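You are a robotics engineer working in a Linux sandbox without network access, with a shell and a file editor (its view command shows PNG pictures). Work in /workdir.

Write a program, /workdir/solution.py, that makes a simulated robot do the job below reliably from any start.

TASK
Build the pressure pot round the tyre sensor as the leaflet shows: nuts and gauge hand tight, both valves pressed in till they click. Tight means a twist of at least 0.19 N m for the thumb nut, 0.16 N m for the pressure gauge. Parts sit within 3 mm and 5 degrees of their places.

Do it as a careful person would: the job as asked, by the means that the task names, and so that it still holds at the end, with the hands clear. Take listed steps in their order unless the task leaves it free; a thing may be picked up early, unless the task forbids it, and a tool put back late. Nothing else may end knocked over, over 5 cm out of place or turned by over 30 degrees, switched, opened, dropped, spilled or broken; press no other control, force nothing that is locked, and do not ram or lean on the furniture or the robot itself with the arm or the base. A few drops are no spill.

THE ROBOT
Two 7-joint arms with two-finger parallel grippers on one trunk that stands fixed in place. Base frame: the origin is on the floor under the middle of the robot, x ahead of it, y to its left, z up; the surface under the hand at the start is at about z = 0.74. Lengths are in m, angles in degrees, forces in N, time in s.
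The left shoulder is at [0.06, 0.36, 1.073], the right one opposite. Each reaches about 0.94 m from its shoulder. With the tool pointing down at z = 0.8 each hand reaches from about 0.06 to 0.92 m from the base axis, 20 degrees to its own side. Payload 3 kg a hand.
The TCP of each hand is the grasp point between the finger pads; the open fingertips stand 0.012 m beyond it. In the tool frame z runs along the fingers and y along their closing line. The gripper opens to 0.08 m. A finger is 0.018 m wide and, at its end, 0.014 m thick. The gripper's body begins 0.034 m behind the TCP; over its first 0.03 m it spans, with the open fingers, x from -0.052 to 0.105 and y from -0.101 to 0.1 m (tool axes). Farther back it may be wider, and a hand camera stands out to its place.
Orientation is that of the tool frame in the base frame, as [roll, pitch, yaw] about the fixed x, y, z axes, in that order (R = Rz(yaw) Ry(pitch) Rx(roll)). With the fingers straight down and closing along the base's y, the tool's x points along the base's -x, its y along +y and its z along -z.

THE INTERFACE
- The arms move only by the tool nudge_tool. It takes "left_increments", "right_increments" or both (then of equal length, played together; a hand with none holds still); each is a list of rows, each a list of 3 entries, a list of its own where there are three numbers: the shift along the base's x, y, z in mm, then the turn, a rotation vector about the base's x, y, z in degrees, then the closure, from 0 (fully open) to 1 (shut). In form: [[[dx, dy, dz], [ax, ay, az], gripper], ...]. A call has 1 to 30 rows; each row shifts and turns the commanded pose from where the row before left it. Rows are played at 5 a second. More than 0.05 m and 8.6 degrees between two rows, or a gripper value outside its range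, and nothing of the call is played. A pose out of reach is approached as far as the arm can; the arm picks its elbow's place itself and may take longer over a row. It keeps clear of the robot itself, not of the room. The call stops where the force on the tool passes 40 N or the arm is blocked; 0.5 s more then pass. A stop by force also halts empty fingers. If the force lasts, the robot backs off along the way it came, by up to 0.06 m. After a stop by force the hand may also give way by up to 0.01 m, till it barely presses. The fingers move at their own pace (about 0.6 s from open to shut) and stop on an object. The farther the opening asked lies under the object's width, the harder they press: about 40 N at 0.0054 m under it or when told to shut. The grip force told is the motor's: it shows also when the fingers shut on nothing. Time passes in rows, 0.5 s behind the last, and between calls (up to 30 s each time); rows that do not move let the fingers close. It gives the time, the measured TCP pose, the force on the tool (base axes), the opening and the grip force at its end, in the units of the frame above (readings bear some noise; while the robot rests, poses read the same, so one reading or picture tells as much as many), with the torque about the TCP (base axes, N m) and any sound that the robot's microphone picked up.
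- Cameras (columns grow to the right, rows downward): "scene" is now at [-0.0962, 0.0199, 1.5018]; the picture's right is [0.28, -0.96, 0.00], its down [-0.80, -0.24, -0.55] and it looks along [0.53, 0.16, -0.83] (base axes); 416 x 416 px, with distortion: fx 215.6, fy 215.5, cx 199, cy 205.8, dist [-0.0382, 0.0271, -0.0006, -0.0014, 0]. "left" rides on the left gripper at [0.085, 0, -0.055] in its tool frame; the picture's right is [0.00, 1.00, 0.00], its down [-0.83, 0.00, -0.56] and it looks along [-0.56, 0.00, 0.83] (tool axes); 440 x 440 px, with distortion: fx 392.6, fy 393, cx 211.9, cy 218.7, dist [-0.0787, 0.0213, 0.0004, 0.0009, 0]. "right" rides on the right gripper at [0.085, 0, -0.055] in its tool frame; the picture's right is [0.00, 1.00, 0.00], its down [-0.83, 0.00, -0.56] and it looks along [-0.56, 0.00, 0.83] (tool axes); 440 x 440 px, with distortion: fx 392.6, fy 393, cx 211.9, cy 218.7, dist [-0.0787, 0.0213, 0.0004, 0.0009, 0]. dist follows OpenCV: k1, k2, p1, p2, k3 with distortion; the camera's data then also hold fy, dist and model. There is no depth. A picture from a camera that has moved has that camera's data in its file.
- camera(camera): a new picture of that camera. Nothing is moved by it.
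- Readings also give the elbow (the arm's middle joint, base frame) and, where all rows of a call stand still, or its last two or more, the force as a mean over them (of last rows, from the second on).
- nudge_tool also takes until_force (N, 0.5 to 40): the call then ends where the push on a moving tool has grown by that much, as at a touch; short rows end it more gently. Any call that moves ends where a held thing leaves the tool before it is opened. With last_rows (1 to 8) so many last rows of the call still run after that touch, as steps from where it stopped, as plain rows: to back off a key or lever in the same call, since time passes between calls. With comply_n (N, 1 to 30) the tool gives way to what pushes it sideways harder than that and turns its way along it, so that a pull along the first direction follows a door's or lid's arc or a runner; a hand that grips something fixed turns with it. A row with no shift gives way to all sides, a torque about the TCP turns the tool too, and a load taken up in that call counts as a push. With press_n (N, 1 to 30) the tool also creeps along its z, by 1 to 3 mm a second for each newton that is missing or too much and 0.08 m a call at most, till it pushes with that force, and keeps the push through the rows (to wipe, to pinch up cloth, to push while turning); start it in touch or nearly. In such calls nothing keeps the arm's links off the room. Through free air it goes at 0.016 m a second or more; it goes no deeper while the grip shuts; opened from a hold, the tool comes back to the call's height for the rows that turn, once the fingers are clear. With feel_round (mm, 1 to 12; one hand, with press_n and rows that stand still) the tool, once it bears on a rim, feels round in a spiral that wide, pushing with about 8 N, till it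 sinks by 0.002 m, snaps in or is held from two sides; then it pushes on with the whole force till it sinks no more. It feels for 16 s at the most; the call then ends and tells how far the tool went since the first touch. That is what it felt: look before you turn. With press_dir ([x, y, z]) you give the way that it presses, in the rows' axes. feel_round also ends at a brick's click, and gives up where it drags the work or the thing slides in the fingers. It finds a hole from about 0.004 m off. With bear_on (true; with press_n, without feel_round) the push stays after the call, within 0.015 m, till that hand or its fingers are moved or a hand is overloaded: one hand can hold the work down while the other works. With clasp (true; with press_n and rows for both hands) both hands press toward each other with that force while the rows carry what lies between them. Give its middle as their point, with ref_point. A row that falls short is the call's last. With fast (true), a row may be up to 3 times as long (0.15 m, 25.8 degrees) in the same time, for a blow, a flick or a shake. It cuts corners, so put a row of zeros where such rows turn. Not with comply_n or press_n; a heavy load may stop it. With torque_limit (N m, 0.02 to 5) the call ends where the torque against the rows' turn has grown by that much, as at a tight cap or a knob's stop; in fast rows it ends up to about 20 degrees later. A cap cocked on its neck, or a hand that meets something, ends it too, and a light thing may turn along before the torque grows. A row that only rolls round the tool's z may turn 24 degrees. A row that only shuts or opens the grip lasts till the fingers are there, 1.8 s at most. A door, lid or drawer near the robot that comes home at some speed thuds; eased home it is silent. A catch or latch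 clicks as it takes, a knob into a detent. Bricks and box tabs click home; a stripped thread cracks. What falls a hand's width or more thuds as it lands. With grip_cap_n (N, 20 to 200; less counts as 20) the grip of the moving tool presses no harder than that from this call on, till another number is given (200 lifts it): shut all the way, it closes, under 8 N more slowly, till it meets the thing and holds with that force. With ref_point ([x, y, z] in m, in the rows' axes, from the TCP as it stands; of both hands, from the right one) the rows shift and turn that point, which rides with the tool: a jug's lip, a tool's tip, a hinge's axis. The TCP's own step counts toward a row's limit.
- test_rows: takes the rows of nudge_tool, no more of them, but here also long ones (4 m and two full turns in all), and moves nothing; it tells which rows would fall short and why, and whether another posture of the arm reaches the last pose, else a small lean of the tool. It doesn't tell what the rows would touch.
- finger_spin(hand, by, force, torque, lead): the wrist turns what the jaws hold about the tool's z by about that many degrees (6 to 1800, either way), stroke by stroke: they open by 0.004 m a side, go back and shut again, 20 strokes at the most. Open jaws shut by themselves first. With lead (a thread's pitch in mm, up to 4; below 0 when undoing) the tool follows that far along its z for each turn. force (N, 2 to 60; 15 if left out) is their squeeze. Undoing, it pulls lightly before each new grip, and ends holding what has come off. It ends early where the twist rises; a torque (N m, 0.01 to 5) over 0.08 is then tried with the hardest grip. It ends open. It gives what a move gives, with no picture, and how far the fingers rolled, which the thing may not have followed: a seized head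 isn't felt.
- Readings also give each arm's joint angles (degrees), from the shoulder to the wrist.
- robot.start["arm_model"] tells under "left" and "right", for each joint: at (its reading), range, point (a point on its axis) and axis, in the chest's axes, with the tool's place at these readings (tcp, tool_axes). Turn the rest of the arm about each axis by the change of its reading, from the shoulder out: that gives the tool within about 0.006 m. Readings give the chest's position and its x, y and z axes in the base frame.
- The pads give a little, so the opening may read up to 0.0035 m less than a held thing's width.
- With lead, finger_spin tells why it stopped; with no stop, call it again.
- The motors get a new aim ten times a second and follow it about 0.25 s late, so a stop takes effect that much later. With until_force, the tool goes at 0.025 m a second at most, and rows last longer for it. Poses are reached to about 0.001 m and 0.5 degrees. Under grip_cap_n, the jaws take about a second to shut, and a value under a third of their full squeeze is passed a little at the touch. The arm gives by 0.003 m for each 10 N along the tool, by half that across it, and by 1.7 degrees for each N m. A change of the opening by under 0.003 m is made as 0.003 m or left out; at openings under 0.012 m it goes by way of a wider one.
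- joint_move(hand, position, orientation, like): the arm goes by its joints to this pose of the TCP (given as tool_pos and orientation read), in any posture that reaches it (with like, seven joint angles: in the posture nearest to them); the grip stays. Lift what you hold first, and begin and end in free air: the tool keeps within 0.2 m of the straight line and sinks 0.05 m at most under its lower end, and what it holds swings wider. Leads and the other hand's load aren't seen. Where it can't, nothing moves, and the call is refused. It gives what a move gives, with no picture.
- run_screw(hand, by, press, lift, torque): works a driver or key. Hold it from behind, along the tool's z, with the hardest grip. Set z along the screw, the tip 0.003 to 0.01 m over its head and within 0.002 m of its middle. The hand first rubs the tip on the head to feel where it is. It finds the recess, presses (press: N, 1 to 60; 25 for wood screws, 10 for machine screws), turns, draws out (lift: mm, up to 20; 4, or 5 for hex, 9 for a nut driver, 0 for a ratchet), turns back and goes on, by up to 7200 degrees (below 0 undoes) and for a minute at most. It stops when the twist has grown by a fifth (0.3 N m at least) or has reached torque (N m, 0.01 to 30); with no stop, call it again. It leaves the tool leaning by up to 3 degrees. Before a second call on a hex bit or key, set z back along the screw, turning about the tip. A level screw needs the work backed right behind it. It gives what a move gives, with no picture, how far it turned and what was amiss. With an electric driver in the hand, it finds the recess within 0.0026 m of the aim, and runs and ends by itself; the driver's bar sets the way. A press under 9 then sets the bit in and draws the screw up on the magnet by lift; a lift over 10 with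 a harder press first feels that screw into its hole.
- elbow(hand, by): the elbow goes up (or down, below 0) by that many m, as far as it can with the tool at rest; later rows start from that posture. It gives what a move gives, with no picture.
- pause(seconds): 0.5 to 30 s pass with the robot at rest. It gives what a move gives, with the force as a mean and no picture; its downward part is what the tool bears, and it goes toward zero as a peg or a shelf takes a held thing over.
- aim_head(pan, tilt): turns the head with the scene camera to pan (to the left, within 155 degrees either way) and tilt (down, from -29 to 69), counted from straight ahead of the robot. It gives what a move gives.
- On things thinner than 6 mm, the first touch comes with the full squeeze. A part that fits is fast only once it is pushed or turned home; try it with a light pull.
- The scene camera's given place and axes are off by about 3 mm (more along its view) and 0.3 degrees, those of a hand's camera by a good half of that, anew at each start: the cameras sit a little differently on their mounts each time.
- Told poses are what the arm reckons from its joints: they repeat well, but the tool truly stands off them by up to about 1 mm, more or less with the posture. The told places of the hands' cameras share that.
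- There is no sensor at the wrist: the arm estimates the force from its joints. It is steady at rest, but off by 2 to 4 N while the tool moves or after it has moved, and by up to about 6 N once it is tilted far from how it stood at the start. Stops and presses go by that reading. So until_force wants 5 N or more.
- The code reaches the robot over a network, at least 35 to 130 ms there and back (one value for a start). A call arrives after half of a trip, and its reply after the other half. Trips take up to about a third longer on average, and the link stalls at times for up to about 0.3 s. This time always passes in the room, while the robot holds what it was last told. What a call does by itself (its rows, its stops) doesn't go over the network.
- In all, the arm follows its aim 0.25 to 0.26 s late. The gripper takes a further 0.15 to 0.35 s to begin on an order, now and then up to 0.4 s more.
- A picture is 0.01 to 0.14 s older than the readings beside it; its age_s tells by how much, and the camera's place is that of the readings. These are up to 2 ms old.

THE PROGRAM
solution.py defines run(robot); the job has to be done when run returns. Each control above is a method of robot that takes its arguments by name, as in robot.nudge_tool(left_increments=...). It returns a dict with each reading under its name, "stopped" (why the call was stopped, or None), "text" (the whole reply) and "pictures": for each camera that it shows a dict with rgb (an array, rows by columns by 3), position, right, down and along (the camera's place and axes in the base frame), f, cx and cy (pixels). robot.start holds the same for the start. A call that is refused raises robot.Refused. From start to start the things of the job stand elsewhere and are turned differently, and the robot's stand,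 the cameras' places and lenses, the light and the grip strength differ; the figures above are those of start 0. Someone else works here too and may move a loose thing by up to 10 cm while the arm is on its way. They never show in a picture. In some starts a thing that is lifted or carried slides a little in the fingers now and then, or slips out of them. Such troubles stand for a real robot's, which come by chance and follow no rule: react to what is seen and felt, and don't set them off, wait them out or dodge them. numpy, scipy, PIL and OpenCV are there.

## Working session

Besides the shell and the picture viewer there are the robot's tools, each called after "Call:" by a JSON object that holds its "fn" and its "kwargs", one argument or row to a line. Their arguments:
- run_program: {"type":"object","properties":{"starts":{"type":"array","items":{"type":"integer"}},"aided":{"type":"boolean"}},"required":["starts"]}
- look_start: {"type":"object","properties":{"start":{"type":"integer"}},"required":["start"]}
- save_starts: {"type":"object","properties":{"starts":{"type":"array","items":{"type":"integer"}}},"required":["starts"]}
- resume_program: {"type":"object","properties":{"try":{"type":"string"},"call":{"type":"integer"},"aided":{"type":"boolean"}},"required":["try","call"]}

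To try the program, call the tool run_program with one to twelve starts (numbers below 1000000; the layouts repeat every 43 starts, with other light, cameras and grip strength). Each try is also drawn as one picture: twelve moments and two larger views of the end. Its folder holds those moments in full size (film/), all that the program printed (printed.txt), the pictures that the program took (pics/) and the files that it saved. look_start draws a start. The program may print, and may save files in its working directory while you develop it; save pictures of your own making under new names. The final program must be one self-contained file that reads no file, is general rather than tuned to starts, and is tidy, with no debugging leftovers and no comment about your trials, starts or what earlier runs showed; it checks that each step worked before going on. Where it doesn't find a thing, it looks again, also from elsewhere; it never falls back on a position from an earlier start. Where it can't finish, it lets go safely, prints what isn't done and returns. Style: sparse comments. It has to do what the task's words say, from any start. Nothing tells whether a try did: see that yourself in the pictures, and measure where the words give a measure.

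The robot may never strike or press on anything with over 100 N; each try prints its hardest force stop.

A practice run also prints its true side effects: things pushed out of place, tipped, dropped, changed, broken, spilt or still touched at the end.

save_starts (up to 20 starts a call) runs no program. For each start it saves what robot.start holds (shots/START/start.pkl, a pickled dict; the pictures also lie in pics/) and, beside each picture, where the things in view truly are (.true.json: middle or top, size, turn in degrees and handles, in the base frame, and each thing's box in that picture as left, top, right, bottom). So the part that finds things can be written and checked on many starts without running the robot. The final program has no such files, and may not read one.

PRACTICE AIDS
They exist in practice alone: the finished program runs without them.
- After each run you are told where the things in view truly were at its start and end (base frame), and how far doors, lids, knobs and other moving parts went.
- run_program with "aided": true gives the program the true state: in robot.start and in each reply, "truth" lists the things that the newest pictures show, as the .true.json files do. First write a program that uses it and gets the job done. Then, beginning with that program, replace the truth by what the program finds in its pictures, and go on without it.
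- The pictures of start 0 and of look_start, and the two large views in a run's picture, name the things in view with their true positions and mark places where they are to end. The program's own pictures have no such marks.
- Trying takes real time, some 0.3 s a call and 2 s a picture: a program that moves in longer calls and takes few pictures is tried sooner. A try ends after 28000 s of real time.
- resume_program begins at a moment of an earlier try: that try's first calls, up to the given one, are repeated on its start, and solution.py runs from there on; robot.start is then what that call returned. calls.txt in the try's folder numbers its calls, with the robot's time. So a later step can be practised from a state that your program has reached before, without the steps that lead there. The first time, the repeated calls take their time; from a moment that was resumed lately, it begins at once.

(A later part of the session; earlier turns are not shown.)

```bash
cd /workdir; cat src/a_geom.py src/b_models.py
```

```text
import copy

import cv2
import numpy as np
from scipy import ndimage
from scipy.spatial.transform import Rotation

# Lengths are in mm, angles in degrees, poses are 4 x 4 matrices in the base frame.
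X, Y, Z = np.eye(3)
TABLE_Z, BOARD_Z = 740.0, 751.0
DOWN = np.diag([-1.0, 1.0, -1.0])


def unit(v):
    v = np.asarray(v, float)
    return v / (np.linalg.norm(v, axis=-1, keepdims=True) + 1e-12)


def turn(axis, angle=1.0):
    return Rotation.from_rotvec(np.asarray(axis, float) * angle, degrees=True).as_matrix()


def rotvec(R):
    return Rotation.from_matrix(R).as_rotvec(degrees=True)


def pose(p=(0, 0, 0), R=np.eye(3)):
    T = np.eye(4)
    T[:3, :3], T[:3, 3] = R, p
    return T


def flat(x, y, z, yaw=0.0):
    return pose((x, y, z), turn(Z, yaw))


def inv(T):
    return pose(-T[:3, :3].T @ T[:3, 3], T[:3, :3].T)


def apply(T, P):
    return np.asarray(P, float) @ T[:3, :3].T + T[:3, 3]


def shifted(T, d):
    return pose(T[:3, 3] + d, T[:3, :3])


def yaw_of(v):
    return float(np.degrees(np.arctan2(v[1], v[0])))


def heading(yaw):
    return np.array([np.cos(np.radians(yaw)), np.sin(np.radians(yaw)), 0.0])


def wrap(a, period=360.0):
    return (a + period / 2) % period - period / 2


def angle(a, b):
    return float(np.degrees(np.arccos(np.clip(unit(a) @ unit(b), -1, 1))))


def swing(a, b):
    """The smallest rotation that takes direction a to b."""
    axis = np.cross(unit(a), unit(b))
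    if np.linalg.norm(axis) < 1e-9:
        axis = np.cross(a, X if abs(unit(a)[0]) < 0.9 else Y)
    return turn(unit(axis), angle(a, b))


def gap(a, b):
    return float(np.linalg.norm(np.asarray(a)[:2] - np.asarray(b)[:2]))


class Round:
    """A cylinder, bored or not, along the z of its own frame."""

    def __init__(self, r, z0, z1, bore=0.0, at=None, rims="tb", wall=True, holes="tb", arcs=None, colour="grey"):
        self.r, self.z0, self.z1, self.bore = r, z0, z1, bore
        self.at = np.eye(4) if at is None else at
        self.wall, self.arcs, self.colour, self.glass = wall, arcs, colour, colour in ("teal", None)
        ends = {"t": z1, "b": z0}
        self.circles = [(r, ends[e]) for e in rims] + [(bore, ends[e]) for e in holes if bore]
        ring = np.array([heading(a) for a in range(0, 360, 15)])
        self.corners = np.vstack([r * ring + z * Z for z in (z0, z1)])
        self.mouths = [bore * ring + z * Z for z in (z0, z1) if bore]

    def lines(self, eye, step):
        P, D = [np.zeros((0, 3))], [np.zeros((0, 3))]
        for r, z in self.circles:
            a = np.linspace(0, 2 * np.pi, max(12, int(2 * np.pi * r / step)), endpoint=False)
            if self.arcs and r == self.r:
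                a = a[self.arcs(np.degrees(a))]
            P.append(np.c_[r * np.cos(a), r * np.sin(a), np.full(len(a), z)])
            D.append(np.c_[-np.sin(a), np.cos(a), np.zeros(len(a))])
        far = np.hypot(eye[0], eye[1])
        if self.wall and far > self.r:
            n = max(1, int((self.z1 - self.z0) / step))
            z = self.z0 + (np.arange(n) + 0.5) * (self.z1 - self.z0) / n
            for side in (-1, 1):
                a = np.arctan2(eye[1], eye[0]) + side * np.arccos(self.r / far)
                P.append(np.c_[np.full(n, self.r * np.cos(a)), np.full(n, self.r * np.sin(a)), z])
                D.append(np.tile(Z, (n, 1)))
        return np.vstack(P), np.vstack(D)

    def hides(self, P, eye, margin):
        d = eye - P
        dz = np.where(abs(d[:, 2]) < 1e-6, 1e-6, d[:, 2])
        ta, tb = (self.z0 - margin - P[:, 2]) / dz, (self.z1 + margin - P[:, 2]) / dz
        lo, hi = np.maximum(np.minimum(ta, tb), 0), np.minimum(np.maximum(ta, tb), 1)
        p, d = P[:, :2], d[:, :2]
        near = np.clip(-(p * d).sum(1) / ((d * d).sum(1) + 1e-9), lo, np.maximum(lo, hi))
        r_lo, r_hi, r_near = (np.linalg.norm(p + t[:, None] * d, axis=1) for t in (lo, hi, near))
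        return (lo < hi) & (r_near < self.r + margin) & (np.maximum(r_lo, r_hi) > self.bore - margin)

    def distance(self, P):
        rho = np.hypot(P[..., 0], P[..., 1])
        dr = np.maximum(rho - self.r, self.bore - rho) if self.bore else rho - self.r
        dz = np.maximum(P[..., 2] - self.z1, self.z0 - P[..., 2])
        return np.hypot(np.maximum(dr, 0), np.maximum(dz, 0)) + np.minimum(np.maximum(dr, dz), 0)

    def shell(self, step):
        rings = [(self.r, z) for z in np.linspace(self.z0, self.z1, int((self.z1 - self.z0) / step) + 2)]
        rings += [(r, z) for r in np.arange(self.bore, self.r, step) for z in (self.z0, self.z1)]
        P = []
        for r, z in rings:
            a = np.linspace(0, 2 * np.pi, max(8, int(2 * np.pi * r / step)), endpoint=False)
            P.append(np.c_[r * np.cos(a), r * np.sin(a), np.full(len(a), z)])
        return np.vstack(P)


class Block:
    """A box whose upright edges may be rounded."""

    mouths = ()

    def __init__(self, xs, ys, zs, corner=0.0, at=None, rims="tb", colour="grey"):
        self.lo, self.hi = np.array([xs, ys, zs], float).T
        self.at = np.eye(4) if at is None else at
        self.corner, self.rims, self.colour, self.glass = corner, rims, colour, colour is None
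        ring = self.outline(corner / 2)[0] if corner else np.array([[x, y, 0] for x in xs for y in ys])
        self.corners = np.vstack([ring + z * Z for z in zs])

    def outline(self, step):
        c, (x0, y0, _), (x1, y1, _) = self.corner, self.lo, self.hi
        hubs = np.array([[x1 - c, y1 - c, 0], [x0 + c, y1 - c, 0], [x0 + c, y0 + c, 0], [x1 - c, y0 + c, 0]])
        P, D = [], []
        for k in range(4):
            n = int(c * np.pi / 2 / step)
            for a in 90 * k + (np.arange(n) + 0.5) * 90 / max(n, 1):
                P.append([hubs[k] + c * heading(a)])
                D.append([heading(a + 90)])
            side = hubs[(k + 1) % 4] - hubs[k]
            n = int(np.linalg.norm(side) / step)
            P.append(hubs[k] + c * heading(90 * k + 90) + np.outer((np.arange(n) + 0.5) / max(n, 1), side))
            D.append(np.tile(unit(side), (n, 1)))
        return np.vstack(P), np.vstack(D)

    def lines(self, eye, step):
        if not self.rims:
            return np.zeros((0, 3)), np.zeros((0, 3))
        P, D = self.outline(step)
        ends = {"t": self.hi[2], "b": self.lo[2]}
        return np.vstack([P + ends[e] * Z for e in self.rims]), np.vstack([D] * len(self.rims))

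    def hides(self, P, eye, margin):
        if self.corner:
            t = np.linspace(0, 1, 25) ** 2 * np.linalg.norm(self.hi - self.lo)
            return (self.distance(P[:, None] + unit(eye - P)[:, None] * t[:, None]) < margin).any(1)
        d = np.where(abs(eye - P) < 1e-6, 1e-6, eye - P)
        ta, tb = (self.lo - margin - P) / d, (self.hi + margin - P) / d
        return np.maximum(np.minimum(ta, tb).max(1), 0) < np.minimum(np.maximum(ta, tb).min(1), 1)

    def distance(self, P):
        q = abs(P - (self.lo + self.hi) / 2) - (self.hi - self.lo) / 2
        a, b = q[..., 0] + self.corner, q[..., 1] + self.corner
        dr = np.hypot(np.maximum(a, 0), np.maximum(b, 0)) + np.minimum(np.maximum(a, b), 0) - self.corner
        return np.hypot(np.maximum(dr, 0), np.maximum(q[..., 2], 0)) + np.minimum(np.maximum(dr, q[..., 2]), 0)

    def shell(self, step):
        axes = [np.linspace(a, b, max(2, int(np.ceil((b - a) / step)) + 1)) for a, b in zip(self.lo, self.hi)]
        P = np.stack(np.meshgrid(*axes, indexing="ij"), -1).reshape(-1, 3)
        return P[((P == self.lo) | (P == self.hi)).any(1)]


class Wire:
    """Edges to be seen, with no body."""

    glass = True

    def __init__(self, points):
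        self.points, self.at = np.array(points, float), np.eye(4)

    def lines(self, eye, step):
        P, D = [], []
        for a, b in zip(self.points, self.points[1:]):
            n = max(1, int(np.linalg.norm(b - a) / step))
            P.append(a + np.outer((np.arange(n) + 0.5) / n, b - a))
            D.append(np.tile(unit(b - a), (n, 1)))
        return np.vstack(P), np.vstack(D)


def hidden(P, eye, bodies, margin):
    """Which points the (shape, pose) pairs hide from the eye."""
    out = np.zeros(len(P), bool)
    for shape, T in bodies:
        for piece in shape:
            if not piece.glass:
                back = inv(T @ piece.at)
                out |= piece.hides(apply(back, P), apply(back, eye), margin)
    return out


def distance(P, bodies):
    out = np.full(np.shape(P)[:-1], 1e4)
    for shape, T in bodies:
        for piece in shape:
            out = np.minimum(out, piece.distance(apply(inv(T @ piece.at), P)))
    return out


def shell(shape, step):
    return np.vstack([apply(piece.at, piece.shell(step)) for piece in shape])


def placed(shape, T):
    """The shape as it lies in a frame where its pose is T."""
    pieces = [copy.copy(piece) for piece in shape]
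    for piece in pieces:
        piece.at = T @ piece.at
    return pieces
ROD_RADIUS, ROD_TOP, PLATE_TOP, DISC_TOP, SOCKET_TOP = 61.0, 106.0, 16.0, 26.0, 30.0
SEAL_HEIGHT, TUBE_HEIGHT, LID_PLATE, LID_TOP, WASHER_HEIGHT = 4.5, 55.0, 8.0, 28.0, 3.0
LID_LEVEL = PLATE_TOP + 2 * SEAL_HEIGHT + TUBE_HEIGHT
RODS = [ROD_RADIUS * heading(a) for a in (0, 120, 240)]
SOCKETS = {"safety valve": np.array([-78.0, -55.0, SOCKET_TOP]), "filler valve": np.array([-78.0, 55.0, SOCKET_TOP])}
VALVE_STEM = 11.7
STEM = pose((14.5, 0, 8.3), turn(Y, 69.7))

SHAPES = {
    "base": [Block((-96.6, 77.3), (-79.4, 79.4), (2.3, PLATE_TOP - 0.3), colour="blue"), Block((-94, 75), (-77, 77), (0, 2), rims="", colour=None),
             Round(46.7, PLATE_TOP, 22, rims="t", wall=False), Round(45.6, 22, DISC_TOP, rims="t", wall=False),
             Round(10.8, PLATE_TOP, SOCKET_TOP - 0.2, 3.7, pose(SOCKETS["safety valve"] * [1, 1, 0]), holes="t", colour="red"),
             Round(10.8, PLATE_TOP, SOCKET_TOP - 0.2, 6.05, pose(SOCKETS["filler valve"] * [1, 1, 0]), holes="t", colour="brass"),
             *[Round(2.95, PLATE_TOP, ROD_TOP - 1.3, at=pose(p), rims="") for p in RODS],
             *[Round(2.15, ROD_TOP - 1.3, ROD_TOP - 0.3, at=pose(p), rims="t", wall=False) for p in RODS]],
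    "safety valve": [Round(3.4, 0, 11.5, rims="b"), Round(7.8, 11.5, 29.5, rims="b", colour="red"),
                     Round(9.75, 29.5, 37.2, colour="red")],
    "filler valve": [Round(4.8, 0, 11.6, rims="b", colour="brass"), Round(8.8, 11.6, 27.6, colour="brass"),
                     Round(6, 27.6, 29.5, rims="", wall=False, colour="brass"), Round(3.6, 29.5, 47.3, rims="t", colour="brass")],
    "sensor": [Block((-14.5, 14.5), (-33, 33), (0.1, 13.1), 8, colour="black"), Block((-8.1, 8.1), (3.8, 26.1), (13.4, 13.41), rims="t"),
               Round(6.7, 3, 20, at=STEM, rims="t"), Round(4.4, 20, 31, at=STEM, rims="", wall=False),
               Round(3.7, 31, 37.5, at=STEM, colour="brass")],
    "seal": [Round(56.7, 1.5, 3.2, 48.2, colour="red"), Round(53, 0, SEAL_HEIGHT, 52, rims="", holes="", wall=False, colour=None)],
    "tube": [Round(54.45, 0, TUBE_HEIGHT - 1, 48.4, colour="teal")],
    "lid": [Round(57, 0.2, LID_PLATE, arcs=lambda a: abs(wrap(a, 120)) > 11.5), Round(15.7, LID_PLATE, LID_TOP, 6.3, holes="t"),
            *[Round(12, 0.2, LID_PLATE, 3.5, flat(*p, yaw_of(p)), arcs=lambda a: abs(wrap(a)) < 112) for p in RODS]],
    "washer": [Round(8.8, 0, WASHER_HEIGHT, 3.8)],
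    "nut": [Round(7.4, 0, 5, 3.1, rims="b", colour="brass"), Round(12.6, 5, 14.3, 3.4, colour="black")],
    "gauge": [Round(5, 0, 18.5, rims="b", colour="brass"), Round(24.9, 18.5, 34.7, colour="black"), Round(25.3, 34.7, 39.8, rims="t"),
              Round(22.4, 39.8, 39.81, rims="t", wall=False)],
}

# The board's frame lies on its top face, x away from the robot.
PEGS = [np.array([-35.0, y, 8.0]) for y in (-150, -205, -260)]
HOLDERS = [Round(12.2, 0, 14.3, 4.3, flat(-75, -330, 0), holes="t"), Round(13.6, 0, 14.3, 5.6, flat(0, -330, 0), holes="t"),
           Round(13.6, 0, 14.3, 5.6, flat(95, -330, 0), holes="t")]
RAILS = [Block((x - 60, x + 60), (y + s - 2.5, y + s + 2.5), (0, 8), rims="t")
         for x, y in ((85, 330), (-65, 330), (80, -190)) for s in (-30, 30)]
BOARD = [Block((-165, 165), (-400, 400), (TABLE_Z - BOARD_Z, 0), rims="t"), *HOLDERS, *RAILS,
         *[Round(5.5, 0, 8, at=pose(p * [1, 1, 0]), rims="", wall=False) for p in PEGS]]
FLOOR = [Block((x, x + 100), (y, y + 200), (-1, 0)) for x in (-299, -199, -99) for y in range(-700, 700, 200)]
# The leaflet's frame lies on the table at the middle of its front foot.
LEAFLET = [Block((-8, 100), (-222, 222), (0, 290), at=pose(R=turn(Y, 20)))]

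MOUNT = pose((85, 0, -54.45), np.array([Y, -unit([0.8266, 0, 0.5628]), unit([-0.5628, 0, 0.8266])]).T)
PAD_OUTLINE = np.array([
    [9.81, 8.74, -2.06], [9.82, 8.52, 9.22], [9.68, -1.95, 9.11], [1.66, 0.23, 13.06], [1.49, 0.29, 11.02],
    [-3.29, 0.22, 13.18], [-8.02, 0.21, 11.98], [-10.3, 0.5, 7.39], [-6.39, 0.48, 2.37], [-9.46, 0.25, 1.98],
    [-6.73, -0.85, -5.9], [-7.22, 7.55, -5.82]])
TIP = 12.0
PALM = [Block((-23.5, 23.5), (-103, 103), (-70, -34)), Block((-31, 31), (-103, 103), (-120, -70)),
        Block((-53, -23), (-19, 19), (-80, -41)),
        Block((-20, 20), (-18, 18), (-26, 1), at=MOUNT @ pose(R=turn(Z, 90))),
        Block((23, 80), (-7, 7), (-100, -70)), Round(47, -260, -107)]


def fingers(opening):
    half = opening / 2
    return [Block((-w, w), sorted((s * (half + a), s * (half + b))), zs)
            for s in (-1, 1) for w, a, b, zs in ((9, 0, 14.5, (-6, TIP)), (10, 7, 21, (-16, -6)), (11, 11, 27, (-34, -16)))]


def pad_outlines(opening):
    return [Wire((PAD_OUTLINE + Y * opening / 2) * [1, s, 1]) for s in (-1, 1)]
```

```bash
cd /workdir; cat src/e_arm.py
```

```text
LET_GO = "left the tool"


class Trouble(Exception):
    """A step did not go as it should."""


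class Unreachable(Trouble):
    """No posture does what is wanted."""


class Slipped(Trouble):
    """What a hand held has left it."""


class Chain:
    """The kinematics of one arm, for many postures at once."""

    def __init__(self, model, chest):
        self.at = np.array(model["at"], float)
        self.low, self.high = np.array(model["range"], float).T
        self.points = apply(chest, 1000 * np.array(model["point"]))
        self.axes = unit(np.array(model["axis"]) @ chest[:3, :3].T)
        self.tool = chest @ pose(1000 * np.array(model["tcp"]), np.array(model["tool_axes"]).T)

    def forward(self, q):
        R, p = np.tile(np.eye(3), (len(q), 1, 1)), np.zeros((len(q), 3))
        points, axes = [], []
        for k in range(7):
            points.append(R @ self.points[k] + p)
            axes.append(R @ self.axes[k])
            R = R @ turn(np.outer(q[:, k] - self.at[k], self.axes[k]))
            p = points[-1] - R @ self.points[k]
        return R @ self.tool[:3, :3], R @ self.tool[:3, 3] + p, np.stack(points, 1), np.stack(axes, 1)

    def solve(self, poses, seed, rounds):
        """Joint angles for the poses with the last joint left unbounded, and how far each falls short."""
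        q = np.array(np.broadcast_to(seed, (len(poses), 7)), float)
        for _ in range(rounds + 1):
            R, p, points, axes = self.forward(q)
            error = np.c_[(poses[:, :3, 3] - p) / 300, np.radians(rotvec(poses[:, :3, :3] @ R.transpose(0, 2, 1)))]
            J = np.concatenate([np.cross(axes, p[:, None] - points) / 300, axes], 2)
            step = (J @ np.linalg.solve(J.transpose(0, 2, 1) @ J + 2e-3 * np.eye(6), error[..., None]))[..., 0]
            q += np.degrees(step * np.minimum(1, 0.3 / (abs(step).max(1, keepdims=True) + 1e-9)))
            q[:, :6] = np.clip(q[:, :6], self.low[:6], self.high[:6])
        return q, 300 * np.linalg.norm(error, axis=1)

    def postures(self, poses):
        """Joint angles near the rest posture, whatever the roll about the tool."""
        upright = np.array([pose(T[:3, 3], swing(self.tool[:3, 2], T[:3, 2]) @ self.tool[:3, :3]) for T in poses])
        keys, first, back = np.unique(upright.round(2).reshape(-1, 16), axis=0, return_index=True, return_inverse=True)
        q, short = self.solve(upright[first], self.at, 30)
        q, short = q[back.ravel()], short[back.ravel()]
        R, _, _, axes = self.forward(q)
        middle = (self.low[6] + self.high[6]) / 2
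        q[:, 6] = middle + wrap(q[:, 6] + (rotvec(poses[:, :3, :3] @ R.transpose(0, 2, 1)) * axes[:, 6]).sum(1) - middle)
        return q, short

    def strain(self, q, short):
        """Nought for an easy posture, growing towards the joints' limits and the stretched arm."""
        room = np.minimum(q - self.low, self.high - q)
        cost = (np.clip(1 - room / 35, 0, None) ** 2).sum(1) * 4 + np.clip((60 - q[:, 3]) / 20, 0, None) ** 2
        return np.where((short < 1) & (room.min(1) > 4) & (q[:, 3] > 33), cost, np.inf)


def between(A, B, stride=40.0, twist=None):
    """Poses from A to B, one a row, rolling by the given twist about the tool."""
    lean = rotvec(swing(A[:3, 2], B[:3, 2]))
    if twist is None:
        twist = yaw_of((turn(lean) @ A[:3, :3]).T @ B[:3, 0])
    shift = B[:3, 3] - A[:3, 3]
    n = int(max(np.linalg.norm(shift) / stride, np.hypot(np.linalg.norm(lean), twist) / 8.2)) + 1
    return [pose(A[:3, 3] + k / n * shift, turn(lean, k / n) @ A[:3, :3] @ turn(Z, twist * k / n)) for k in range(1, n + 1)]


def ahead(T, d):
    return shifted(T, d * T[:3, 2])


class Link:
    """The robot and its latest readings."""

    def __init__(self, robot):
        self.robot, self.state, self.sounds = robot, robot.start, []

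    def call(self, name, **arguments):
        try:
            reply = getattr(self.robot, name)(**arguments)
        except self.robot.Refused as refusal:
            raise Trouble(f"{name} was refused: {refusal}") from None
        if "time_s" in reply:
            self.state = reply
        if reply.get("heard"):
            self.sounds.append(str(reply["heard"]))
            log("heard", reply["heard"])  #D
        return reply


class Arm:
    def __init__(self, link, name):
        self.link, self.name = link, name
        self.side = 1 if name == "left" else -1
        state = link.state
        chest = pose(1000 * np.array(state["chest position"]), np.array(state["chest axes"]).T)
        self.chain = Chain(state["arm_model"][name], chest)
        self.aim, self.closure = self.tool, 0.0
        self.mount, self.tint = MOUNT, None
        self.held, self.hold, self.grasp = None, None, None

    def reading(self, what):
        return np.array(self.link.state[f"{self.name}_{what}"], float)

    @property
    def tool(self):
        return pose(1000 * self.reading("tool_pos"), Rotation.from_euler("xyz", self.reading("orientation"), degrees=True).as_matrix())

    @property
    def opening(self):
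        return 1000 * float(self.reading("grip_width"))

    def rows(self, poses):
        return [[(B[:3, 3] - A[:3, 3]).tolist(), rotvec(B[:3, :3] @ A[:3, :3].T).tolist(), self.closure]
                for A, B in zip([self.aim, *poses], poses)]

    def play(self, poses, **options):
        for k in range(0, len(poses), 30):
            chunk = poses[k:k + 30]
            reply = self.link.call("nudge_tool", **{self.name + "_increments": self.rows(chunk)}, **options)
            self.aim = self.tool if reply["stopped"] or "press_n" in options else chunk[-1]
            if self.held and LET_GO in (reply["stopped"] or ""):
                raise Slipped(f"the {self.held.kind} slipped out of the fingers")
            if reply["stopped"]:
                break
        return reply

    def follow(self, poses):
        """Go through the poses in free air."""
        goal = poses[-1]
        for _ in range(3):
            reply = self.play(poses)
            miss = inv(goal) @ self.tool
            if not reply["stopped"] and np.linalg.norm(miss[:3, 3]) < 3.5 and np.linalg.norm(rotvec(miss[:3, :3])) < 2:
                return
            log("short", six(miss), reply["stopped"])  #D
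            self.aim = self.tool
            if np.linalg.norm(miss[:3, 3]) > 15 or reply["stopped"] and LET_GO not in reply["stopped"]:
                break
            poses = between(self.aim, goal, 5)
        raise Trouble(f"the {self.name} hand did not get there: {reply['stopped']}")

    def line(self, T, stride=20.0):
        self.follow(between(self.aim, T, stride))

    def trim(self, T, within=0.35, tries=4):
        """Take out what the arm's friction leaves between the tool and the pose."""
        for _ in range(tries):
            now = self.tool
            error = T[:3, 3] - now[:3, 3]
            if np.linalg.norm(error) < within:
                break
            self.play([pose(self.aim[:3, 3] + 0.7 * error, T[:3, :3])])

    def guarded(self, T, force, stride=4.0):
        """Move until something pushes back; tells whether it did."""
        return bool(self.play(between(self.aim, T, stride), until_force=force)["stopped"])

    def grip(self, opening, **options):
        self.closure = float(np.clip(1 - opening / 80, 0, 1))
        return self.play([self.aim], **options)

    def picture(self):
        return View(self.link.call("camera", camera=self.name)["pictures"][self.name], self)

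    def reaches(self, poses):
        """Whether the joints can follow these poses from where they are."""
        q = self.reading("joint angles")[None]
        for T in poses[1::2] + poses[-1:]:
            q, short = self.chain.solve(T[None], q, 4)
            if short[0] > 6 or not self.chain.low[6] + 2 < q[0, 6] < self.chain.high[6] - 2:
                return False
        return True
```

```bash
cd /workdir; cat src/f_plan.py
```

```text
STANDOFF = 45.0


class Thing:
    def __init__(self, kind, T):
        self.kind, self.T, self.shape = kind, T, SHAPES[kind]
        self.views, self.seat = [], None

    @property
    def body(self):
        return self.shape, self.T

    @property
    def centre(self):
        return apply(self.T, MIDDLES[self.kind])


class World:
    """What is known to stand on the table."""

    def __init__(self):
        self.board, self.leaflet, self.brink, self.things = None, None, None, []

    def bodies(self, skip=()):
        fixed = [(shape, T) for shape, T in ((BOARD, self.board), (LEAFLET, self.leaflet)) if T is not None]
        return fixed + [thing.body for thing in self.things if thing not in skip]

    def all(self, kind):
        return [thing for thing in self.things if thing.kind == kind]

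    def showing(self, skip=()):
        """The bodies whose colours could be taken for a part's."""
        return [(LEAFLET, self.leaflet), (FLOOR, self.brink)] + [thing.body for thing in self.things if thing not in skip]

    def ground(self, P):
        return np.where((abs(apply(inv(self.board), P)[..., :2]) < [165, 400]).all(-1), BOARD_Z, TABLE_Z)

    def clearance(self, shape, poses, skip=(), enough=30.0):
        """For each pose, how far the shape keeps from everything."""
        poses = np.asarray(poses)
        own = shell(shape, 14)
        points = own @ poses[:, :3, :3].transpose(0, 2, 1) + poses[:, None, :3, 3]
        out = np.minimum(points[..., 2].min(1) - TABLE_Z, enough)
        broad = [(BOARD[:1], self.board), (LEAFLET, self.leaflet)]
        out = np.minimum(out, distance(points, [body for body in broad if body[1] is not None]).min(1))
        small = [thing.body for thing in self.things if thing not in skip]
        if self.board is not None:
            small.append((BOARD[1:], self.board))
        if not small:
            return out
        cloud = np.vstack([apply(T, cached_shell(pieces)) for pieces, T in small])
        cloud = cloud[cloud[:, 2] > points[..., 2].min() - enough]
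        low, high = own.min(0) - enough, own.max(0) + enough
        for k, T in enumerate(poses):
            if out[k] > 0:
                near = apply(inv(T), cloud[cloud[:, 2] > points[k, :, 2].min() - enough])
                near = near[((near > low) & (near < high)).all(1)]
                out[k] = min(out[k], distance(near, [(shape, np.eye(4))]).min(initial=enough))
        return out


SHELLS = {}


def cached_shell(pieces):
    for piece in pieces:
        if piece not in SHELLS:
            SHELLS[piece] = shell([piece], 5)
    return np.vstack([SHELLS[piece] for piece in pieces])


def crowding(room, least, ample):
    return np.where(room < least, np.inf, 4 * np.clip((ample - room) / (ample - least), 0, None) ** 2)


class Mover:
    """Takes the hands from place to place, clear of the world and of each other."""

    def __init__(self, robot):
        self.link = Link(robot)
        self.arms = [Arm(self.link, name) for name in ("right", "left")]
        self.world = World()

    def other(self, arm):
        return self.arms[arm is self.arms[0]]

    def strain(self, arm, poses):
        q, short = arm.chain.postures(poses)
        points = arm.chain.forward(q)[2]
        forearm = points[:, 4, None] + np.linspace(0, 0.6, 4)[:, None] * (points[:, 3] - points[:, 4])[:, None]
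        room = np.minimum(distance(forearm, self.world.bodies()), forearm[..., 2] - TABLE_Z).min(1)
        return np.where(room > 85, arm.chain.strain(q, short), np.inf)

    def rate(self, arm, poses, opening, skip=(), rise=0.0):
        """The cost of bringing the hand to each pose along its fingers, and of lifting it from there."""
        stands = [poses] + [np.array([ahead(T, -d) for T in poses]) for d in (STANDOFF / 3, STANDOFF)]
        if rise:
            stands.append(np.array([shifted(T, rise * Z) for T in poses]))
        cost = np.where(poses[:, 2, 2] < 0.05, 0.0, np.inf)
        for stand in stands:
            for shape, least, ample in ((fingers(opening), 0.4, 3.0), (PALM, 2.5, 14)):
                live = np.flatnonzero(np.isfinite(cost))
                if len(live):
                    cost[live] = np.maximum(cost[live], crowding(self.world.clearance(shape, stand[live], skip, ample), least, ample))
        live = np.flatnonzero(np.isfinite(cost))
        if len(live):
            cost[live] += np.max([self.strain(arm, stand[live]) for stand in (stands[0], *stands[2:])], 0)
        return cost

    def outline(self, arm):
        return PALM + fingers(arm.opening) + (placed(arm.held.shape, arm.hold) if arm.held else [])

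    def routes(self, arm, goal):
        start = arm.aim
        twist = yaw_of((swing(start[:3, 2], goal[:3, 2]) @ start[:3, :3]).T @ goal[:3, 0])
        for height in (0, 860, 900, 950, 1010, 1080):
            if 0 < height < min(start[2, 3], goal[2, 3]) + 10:
                continue
            up, over = (shifted(T, Z * max(0, height - T[2, 3])) for T in (start, goal))
            for roll in (twist, twist - np.copysign(360, twist)):
                yield ((between(start, up, 30) if height > start[2, 3] else []) + between(up, over, twist=roll)
                       + (between(over, goal, 25) if height > goal[2, 3] else []))

    def travel(self, arm, goal, alone=True):
        if alone:
            self.park(self.other(arm))
        shape, skip = self.outline(arm), [arm.held]
        ends = self.world.clearance(shape, [arm.aim, goal], skip)
        for route in self.routes(arm, goal):
            along = np.array([T[:3, 3] for T in route])
            need = np.minimum.reduce([np.full(len(route), 20.0)] + [
                end - 1 + 0.15 * np.linalg.norm(along - T[:3, 3], axis=1) for end, T in zip(ends, (arm.aim, goal))])
            if (self.world.clearance(shape, route, skip) >= need).all() and arm.reaches(route):
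                return arm.follow(route)
        self.swing_over(arm, goal)

    def swing_over(self, arm, goal):
        """Reach the goal by way of the joints, high above the table."""
        rest = np.array([430, 200 * arm.side, 1080])
        arm.line(shifted(arm.aim, Z * np.clip(960 - arm.aim[2, 3], 0, None)))
        arm.line(pose(rest, arm.aim[:3, :3]), 40)
        over = pose(rest, goal[:3, :3])
        like = arm.chain.postures(over[None])[0][0]
        self.link.call("joint_move", hand=arm.name, position=(rest / 1000).tolist(), like=like.tolist(),
                       orientation=Rotation.from_matrix(over[:3, :3]).as_euler("xyz", degrees=True).tolist())
        arm.aim = arm.tool
        arm.line(shifted(goal, Z * np.clip(960 - goal[2, 3], 0, None)), 40)
        arm.line(goal)

    def park(self, arm):
        rest = pose((360, 440 * arm.side, 1080), DOWN)
        if np.linalg.norm(arm.aim[:3, 3] - rest[:3, 3]) > 20:
            self.travel(arm, rest, alone=False)

    def viewpoints(self, arm, target, reach, unlike=(), skip=()):
        """Tool poses that centre the target in the picture, and their costs."""
        poses = []
        for yaw in range(-180, 180, 30):
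            for pitch in (34, 22, 10, -5):
                R = turn(Z, yaw) @ turn(Y, pitch) @ DOWN
                poses.append(pose(target - R @ (MOUNT[:3, 3] + reach * MOUNT[:3, 2]), R))
        poses = np.array(poses)
        cost = self.strain(arm, poses)
        live = np.flatnonzero(np.isfinite(cost))
        if len(live):
            cost[live] += crowding(self.world.clearance(self.outline(arm), poses[live], [arm.held]), 15, 30)
        others = self.world.bodies([*skip, arm.held])
        for k in np.flatnonzero(np.isfinite(cost)):
            sight = poses[k, :3, :3] @ MOUNT[:3, 2]
            cost[k] += angle(sight, -Z) / 20 + np.linalg.norm(rotvec(poses[k, :3, :3] @ arm.aim[:3, :3].T)) / 90
            cost[k] += sum(max(0, 38 - angle(sight, target - view.eye)) / 3 for view in unlike)
            cost[k] += 6 * hidden(target + np.array([[8, 0, 5], [-8, 0, 5], [0, 8, 5], [0, -8, 5]]), target - reach * sight, others, 0).mean()
        return poses, cost

    def look(self, target, reach, arm=None, unlike=(), skip=()):
        """Take a picture of the place with the hand that is best suited."""
        options = []
        for hand in [arm] if arm else [a for a in self.arms if not a.held]:
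            for farther, penalty in ((0, 0), (70, 2.5)):
                poses, cost = self.viewpoints(hand, target, reach + farther, unlike, skip)
                away = np.linalg.norm(hand.aim[:2, 3] - target[:2]) / 250 - hand.side * target[1] / 300
                options.append((cost.min() + penalty + away, hand, poses[cost.argmin()]))
                if cost.min() < 4:
                    break
        cost, hand, goal = min(options, key=lambda option: option[0])
        if not np.isfinite(cost):
            raise Unreachable("there is no way to look at that place")
        self.travel(hand, goal)
        return hand.picture()
```

```bash
cd /workdir; cat src/g_find.py src/h_handle.py
```

```text
# The parts in the order in which they are told apart, and how many there are.
COUNTS = {"base": 1, "seal": 2, "tube": 1, "lid": 1, "gauge": 1, "sensor": 1, "safety valve": 1, "filler valve": 1,
          "washer": 3, "nut": 3}
NEAR_SWEEP = [(-90, -370), (70, -370), (70, -140), (-90, -140), (-90, 90), (70, 90), (70, 310), (-90, 310)]
FAR_SWEEP = [(-150, 440), (120, 460), (170, 200), (-170, 200), (-170, -30), (170, -30), (170, -260), (-170, -260),
             (-150, -480), (120, -480)]


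class Gone(Trouble):
    """A thing is not where it was last seen."""


class Finder(Mover):
    """Keeps the picture of the world true."""

    def survey(self):
        world = self.world
        for arm in self.arms:
            self.park(arm)
        for pan, tilt in ((8, 50), (0, 58), (22, 45), (-10, 45)):
            self.link.call("aim_head", pan=pan, tilt=tilt)
            world.board, world.leaflet, score = find_furniture(View(self.link.call("camera", camera="scene")["pictures"]["scene"]))
            if score > 0.4:
                break
        else:
            raise Trouble("the parts board and the leaflet were not found")
        views = self.sweep(NEAR_SWEEP)
        for arm in self.arms:
            self.calibrate(arm, [view for view in views if view.arm is arm])
        board = refine_board(views, world.board)
        world.board, world.leaflet, world.brink = board, board @ inv(world.board) @ world.leaflet, find_brink(views, board)
        if not self.take_stock(views):
            self.take_stock(views + self.sweep(FAR_SWEEP))

    def sweep(self, places):
        views = []
        for x, y in places:
            try:
                views.append(self.look(apply(self.world.board, [x, y, 0]), 330, self.arms[y > 0]))
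            except Unreachable:
                continue
        return views

    def calibrate(self, arm, views):
        mount, share = max((find_mount(view) for view in views), key=lambda found: found[1], default=(None, 0))
        if share < 0.6:
            raise Trouble(f"the {arm.name} camera does not show its fingers")
        arm.mount, arm.tint = mount, np.median([board_tint(view, self.world.board) for view in views], 0)
        for view in views:
            view.camera = view.tool @ mount

    def take_stock(self, views):
        """Find all the loose parts anew; tells whether none is missing."""
        world = self.world
        world.things = [thing for thing in world.things if thing.seat is not None]
        for kind, count in COUNTS.items():
            wanted = count - len(world.all(kind))
            if wanted:
                least = 0.62 if kind in ("washer", "gauge") else 0.4
                world.things += [Thing(kind, T) for score, T in search(kind, views, world, count=wanted) if score > least]
        return len(world.things) == sum(COUNTS.values())

    def two_views(self, thing, arm=None):
        reach = 135 + 0.9 * RADII[thing.kind]
        first = self.look(thing.centre, reach, arm, skip=[thing])
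        return [first, self.look(thing.centre, reach, first.arm, [first], [thing])]

    def measure(self, thing, arm=None):
        """Fix a thing's pose from close by, going after it if it has been moved."""
        for attempt in range(4):
            views = self.two_views(thing, arm)
            T, colour, edges = locate(thing.kind, views, thing.centre, self.world, [thing], 25)
            if colour > 0.45 and edges > (0.3 if thing.kind == "tube" else 0.42):
                thing.T, thing.views = T, views
                return
            self.find_again(thing, attempt)
            arm = None
        raise Trouble(f"the {thing.kind} could not be made out")

    def find_again(self, thing, effort=0):
        place = np.array([*thing.centre[:2], BOARD_Z])
        for step in range(min(effort, 2), 3):
            views = self.sweep((NEAR_SWEEP, NEAR_SWEEP + FAR_SWEEP)[step - 1]) if step else [self.look(place, 350, skip=[thing])]
            found = search(thing.kind, views, self.world, [thing])
            if found and found[0][0] > (0.5 if step < 2 else 0.4):
                thing.T, thing.views = found[0][1], []
                return
        raise Trouble(f"the {thing.kind} is nowhere to be seen")

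    def confirm(self, thing, view):
        """Check with a newer view that a measured thing has not stirred, and sharpen its pose."""
        free = unexplained(view, self.world.showing([thing]))
        score, there = Window(view, thing.kind, thing.centre, free, 6).best(thing.T)
        if score < 0.4 or gap(there[:3, 3], thing.T[:3, 3]) > 3.5:
            raise Gone(f"the {thing.kind} has been moved")
        tilt = min(TILTS.get(thing.kind, 0.3), 3)
        thing.views = thing.views + [view]
        thing.T, _ = refit(thing.kind, thing.T, thing.views, [1, 1, 1, tilt, tilt, 2], self.world.bodies([thing]), (2, 1.2, 0.8))
class Hold:
    """A way to grip a thing: the tool's pose in the thing's frame, and the jaws' width on it and before."""

    def __init__(self, tool, width, play, cost=0.0):
        self.tool, self.width, self.gape, self.cost = tool, width, width + play, cost

    def turned(self, R):
        other = copy.copy(self)
        other.tool = pose(R=R) @ self.tool
        return other


def leaning(point, depth, lean=0.0, roll=0.0):
    """The tool leaning about its closing line, with the point this deep between the pads."""
    return ahead(pose(point, turn(Z, roll) @ turn(Y, lean) @ DOWN), -depth)


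def side_holds(height, width, leans, depths):
    return [Hold(leaning(height * Z, depth, lean), width, play, min(abs(lean), 90) / 45 + depth / 8 + (14 - play) / 6)
            for lean in leans for depth in depths for play in (14, 6)]


def end_holds(length):
    across = np.array([Y, Z, X]).T
    return [Hold(ahead(pose(length / 2 * Z, across @ turn(Z, roll)), -8), length, 10, 2.5) for roll in (0, 180)]


def wall_holds(radius, height, width):
    return [Hold(leaning([0, radius, height], TIP, roll=roll), width, 12) for roll in (0, 180)]


VALVE_LEANS = (0, 20, -20, 50, 57, 63, 69, 76, 90, -50)
ODD_LEANS = (-65, -90, 110, -110, 135, -135, 155, -155, 180)
HOLDS = {
    "safety valve": side_holds(30, 19.7, VALVE_LEANS, (4, 7.5)),
    "filler valve": side_holds(23.5, 17.6, VALVE_LEANS, (4, 7.5)),
    "sensor": [Hold(leaning([x, 0, 7], TIP, lean, roll), 66.2, 13, abs(lean) / 20 + abs(x) / 5)
               for x in (0, 4, 6, 7.5) for lean in (0, 12, -12) for roll in (0, 180)],
    "seal": wall_holds(52.45, 0.8, 8.1),
    "tube": wall_holds(51.45, TUBE_HEIGHT - 13, 6.1),
    "lid": [Hold(leaning([0, 0, LID_PLATE + 4], TIP, roll=roll), 32, 16) for roll in range(0, 120, 15)],
    "washer": [Hold(leaning([0, 0, -0.7], TIP), 17.6, 10)],
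    "nut": [Hold(leaning([0, 0, 5], TIP), 25.2, play, (14 - play) / 6) for play in (14, 6)],
    "gauge": [Hold(leaning([0, 0, 23], TIP), 50.4, 16)],
}
# Holds that only serve to put a thing down again in a better way.
LOOSE_HOLDS = {
    "safety valve": side_holds(28, 19.7, ODD_LEANS, (4, 7.5)) + side_holds(17, 15.7, (-90, 90), (7.5,))
    + side_holds(0, 6.8, (-90, 90), (8.5,)) + end_holds(37.7),
    "filler valve": side_holds(21, 17.6, ODD_LEANS, (4, 7.5)) + side_holds(13, 17.6, (-90, 90), (7.5,))
    + side_holds(41, 7.2, (-90, 90), (7.5,)) + end_holds(47.7),
    "nut": side_holds(10, 25.2, [s * a for a in (12, 24, 36, 48, 62, 75, 90, 110, 130, 155, 180) for s in (1, -1)], (3, 6.5)),
    "gauge": side_holds(30, 50.4, (-90, -65, -50, -25, 25, 50, 65, 90), (2,)),
    "sensor": [Hold(leaning([0, y, 5], TIP, roll=roll), 29.2, 10, 1) for y in (-20, 20) for roll in (90, 270)],
}
SPINS = {kind: [turn(Z, a) for a in range(0, 360, step)]
         for kind, step in (dict.fromkeys(SHAPES, 15) | {"sensor": 360, "lid": 120, "seal": 6, "tube": 6}).items()}


def levelled(thing):
    """A round thing's pose, spun about its axis so that its y lies level."""
    axis = thing.T[:3, 2]
    if len(SPINS[thing.kind]) < 4 or angle(axis, Z) < 3:
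        return thing.T
    y = unit(np.cross(Z, axis + 1e-6 * X))
    return pose(thing.T[:3, 3], np.array([np.cross(y, axis), y, axis]).T)


def standing(kind, R, spot):
    """The pose of a thing that touches the surface at this spot in this attitude."""
    low = (np.vstack([apply(piece.at, piece.corners) for piece in SHAPES[kind]]) @ R.T)[:, 2].min()
    return pose(spot - (R @ MIDDLES[kind]) * [1, 1, 0] - low * Z, R)


class Plan:
    def __init__(self, cost, arm, hold, spin):
        self.cost, self.arm, self.hold, self.spin = cost, arm, hold, spin


class Handler(Finder):
    """Picks things up and puts them down."""

    def best_spin(self, arm, thing, T, hold, opening, rise=0.0):
        """The cheapest turn about its axis for holding a thing at this pose."""
        spins = SPINS[thing.kind]
        poses = np.array([T @ pose(R=R) @ hold.tool for R in spins])
        cost = self.rate(arm, poses, opening, [thing], rise) + (abs(poses[:, 2, 1]) * 12) ** 2 / 3
        return cost.min(), spins[cost.argmin()]

    def plan(self, thing, T, goal):
        """The cheapest way to take a thing from one pose to another in one grip."""
        best = Plan(np.inf, None, None, None)
        for hold in sorted(HOLDS[thing.kind], key=lambda hold: hold.cost):
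            for arm in self.arms:
                cost = hold.cost + (1.0 if thing.views and thing.views[0].arm is not arm else 0) - arm.side * T[1, 3] / 400 + 1.5
                if cost < best.cost:
                    taking, first = self.best_spin(arm, thing, T, hold, hold.gape)
                    if cost + taking < best.cost:
                        putting, last = self.best_spin(arm, thing, goal, hold, hold.width + 6, 25)
                        if cost + taking + putting < best.cost:
                            best = Plan(cost + taking + putting, arm, hold.turned(first), last @ first.T)
        return best

    def free_spots(self, thing):
        """Roomy places on the board, and on the lid once it is on."""
        world = self.world
        grid = apply(world.board, np.mgrid[-125:126:25, -350:351:25, :1].reshape(3, -1).T)
        bodies = [(BOARD[1:], world.board), (LEAFLET, world.leaflet)] + [other.body for other in world.things if other is not thing]
        room = np.minimum(distance(grid + 6 * Z, bodies), distance(grid + 60 * Z, bodies)) - RADII[thing.kind]
        merit = np.minimum(room, 70) - 0.12 * np.linalg.norm(grid[:, :2] - [480, 0], axis=1)
        spots = []
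        for k in np.argsort(-merit):
            if room[k] > 12 and len(spots) < 3 and all(gap(grid[k], spot) > 110 for spot in spots):
                spots.append(grid[k])
        lids = [lid for lid in world.all("lid") if lid.seat is not None and thing.kind == "nut"]
        return spots + [apply(lid.T, 38 * heading(a) + LID_PLATE * Z) for lid in lids for a in (60, 180, 300)]

    def plan_restage(self, thing, goal):
        """The cheapest way to lay a thing down where it can be gripped for its goal, and its pose at letting go."""
        kind = thing.kind
        takes = []
        for hold in HOLDS[kind] + LOOSE_HOLDS.get(kind, []):
            for arm in self.arms:
                cost, spin = self.best_spin(arm, thing, thing.T, hold, hold.gape)
                if np.isfinite(cost):
                    takes.append((cost + hold.cost, arm, hold, spin))
        takes.sort(key=lambda take: take[0])
        lying = "valve" in kind
        tips = (0, 12, -12, 24, -24) if lying or kind == "nut" else (0,)
        best, final, onward = Plan(np.inf, None, None, None), None, {}
        for number, spot in enumerate(self.free_spots(thing)):
            options = [(yaw, side, tip) for yaw in range(0, 360, 30) for side in ((90, -90) if lying else (0,)) for tip in tips]
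            poses = np.array([standing(kind, turn(Z, yaw) @ turn(Y, side + tip), spot) for yaw, side, tip in options])
            for cost, arm, hold, spin in takes[:30]:
                if cost + 1 > best.cost:
                    break
                total = cost + number / 3 + self.rate(arm, poses @ hold.tool, hold.width + 6, [thing], 25)
                total += np.array([abs(tip) * (0.6 if spot[2] > BOARD_Z + 5 else 0.15) for _, _, tip in options])
                for k in np.argsort(total)[:6]:
                    if total[k] + 1 > best.cost:
                        break
                    yaw, side, _ = options[k]
                    key = number, (yaw + side) % 360 if lying or kind in ("sensor", "lid") else 0
                    if key not in onward:
                        onward[key] = self.plan(thing, standing(kind, turn(Z, yaw) @ turn(Y, side), spot), goal).cost
                    if total[k] + onward[key] < best.cost:
                        best, final = Plan(total[k] + onward[key], arm, hold.turned(spin), spin.T), poses[k] @ pose(R=spin.T)
        return best, final

    def fetch(self, thing, goal):
        """Get the thing into a hand so that it can be put at its goal; gives the spin that it is to have there."""
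        for _ in range(8):
            try:
                self.measure(thing, self.plan(thing, levelled(thing), goal).arm)
                thing.T = levelled(thing)
                plan = self.plan(thing, thing.T, goal)
                if plan.cost > 9:
                    detour, final = self.plan_restage(thing, goal)
                    if detour.cost < plan.cost:
                        self.take(thing, detour)
                        self.set_down(detour.arm, final)
                        continue
                if not plan.arm:
                    raise Unreachable(f"there is no way to grip the {thing.kind}")
                self.take(thing, plan)
                return plan
            except Gone:
                self.find_again(thing)
        raise Trouble(f"the {thing.kind} could not be picked up")

    def set_down(self, arm, T):
        self.travel(arm, shifted(T @ inv(arm.hold), 20 * Z))
        self.study_grip(arm, arm.picture())
        goal = T @ inv(arm.hold)
        arm.line(shifted(goal, 6 * Z))
        arm.guarded(shifted(goal, -1.5 * Z), 5, 1.5)
        self.release(arm, arm.grasp.gape)

    def take(self, thing, plan):
        arm, hold = plan.arm, plan.hold
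        if arm.closure:
            arm.grip(80)
        self.travel(arm, ahead(thing.T @ hold.tool, -STANDOFF))
        self.confirm(thing, arm.picture())
        goal = thing.T @ hold.tool
        arm.grip(hold.gape)
        arm.line(ahead(goal, -STANDOFF + 8))
        if not arm.guarded(goal, 9):
            arm.trim(goal, 0.5, 2)
        elif np.linalg.norm(arm.tool[:3, 3] - goal[:3, 3]) < 2.5:
            arm.play([ahead(arm.aim, -1)])
        else:
            self.release(arm, hold.gape)
            raise Gone(f"the fingers met something on the way to the {thing.kind}")
        miss = (inv(arm.tool) @ goal)[:3, 3]
        arm.grip(0)
        if not hold.width - 4.5 < arm.opening < hold.width + 2:
            self.release(arm, hold.gape)
            raise Gone(f"the fingers did not close on the {thing.kind}")
        self.world.things.remove(thing)
        arm.held, arm.hold, arm.grasp = thing, pose(miss * [1, 0, 1]) @ inv(hold.tool), hold
        arm.line(shifted(arm.aim, 30 * Z), 8)

    def release(self, arm, opening):
        """Let go and draw the hand back along its fingers."""
        if arm.tool[2, 3] > arm.aim[2, 3] + 0.8:
            arm.play([pose(arm.tool[:3, 3], arm.aim[:3, :3])])
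        arm.grip(opening)
        if arm.held:
            arm.held.T, arm.held.views = arm.tool @ arm.hold, []
            self.world.things.append(arm.held)
            arm.held = None
        arm.line(ahead(arm.aim, -14), 7)
        arm.line(ahead(arm.aim, 14 - STANDOFF))
        arm.grip(80)

    def study_grip(self, arm, view):
        """Measure how the thing really lies between the pads."""
        local, kind = view.from_tool(), arm.held.kind
        pinch = pose((0, 0, 6))
        shape = placed(SHAPES[kind], inv(pinch) @ arm.hold)
        T, share = fit([local], shape, pinch, [1, 0.15, 1, 0.5, 3, 0.5], (6, 4, 2, 1.2, 0.8), spacing=2.5)
        arm.hold = T @ inv(pinch) @ arm.hold
        return share
```

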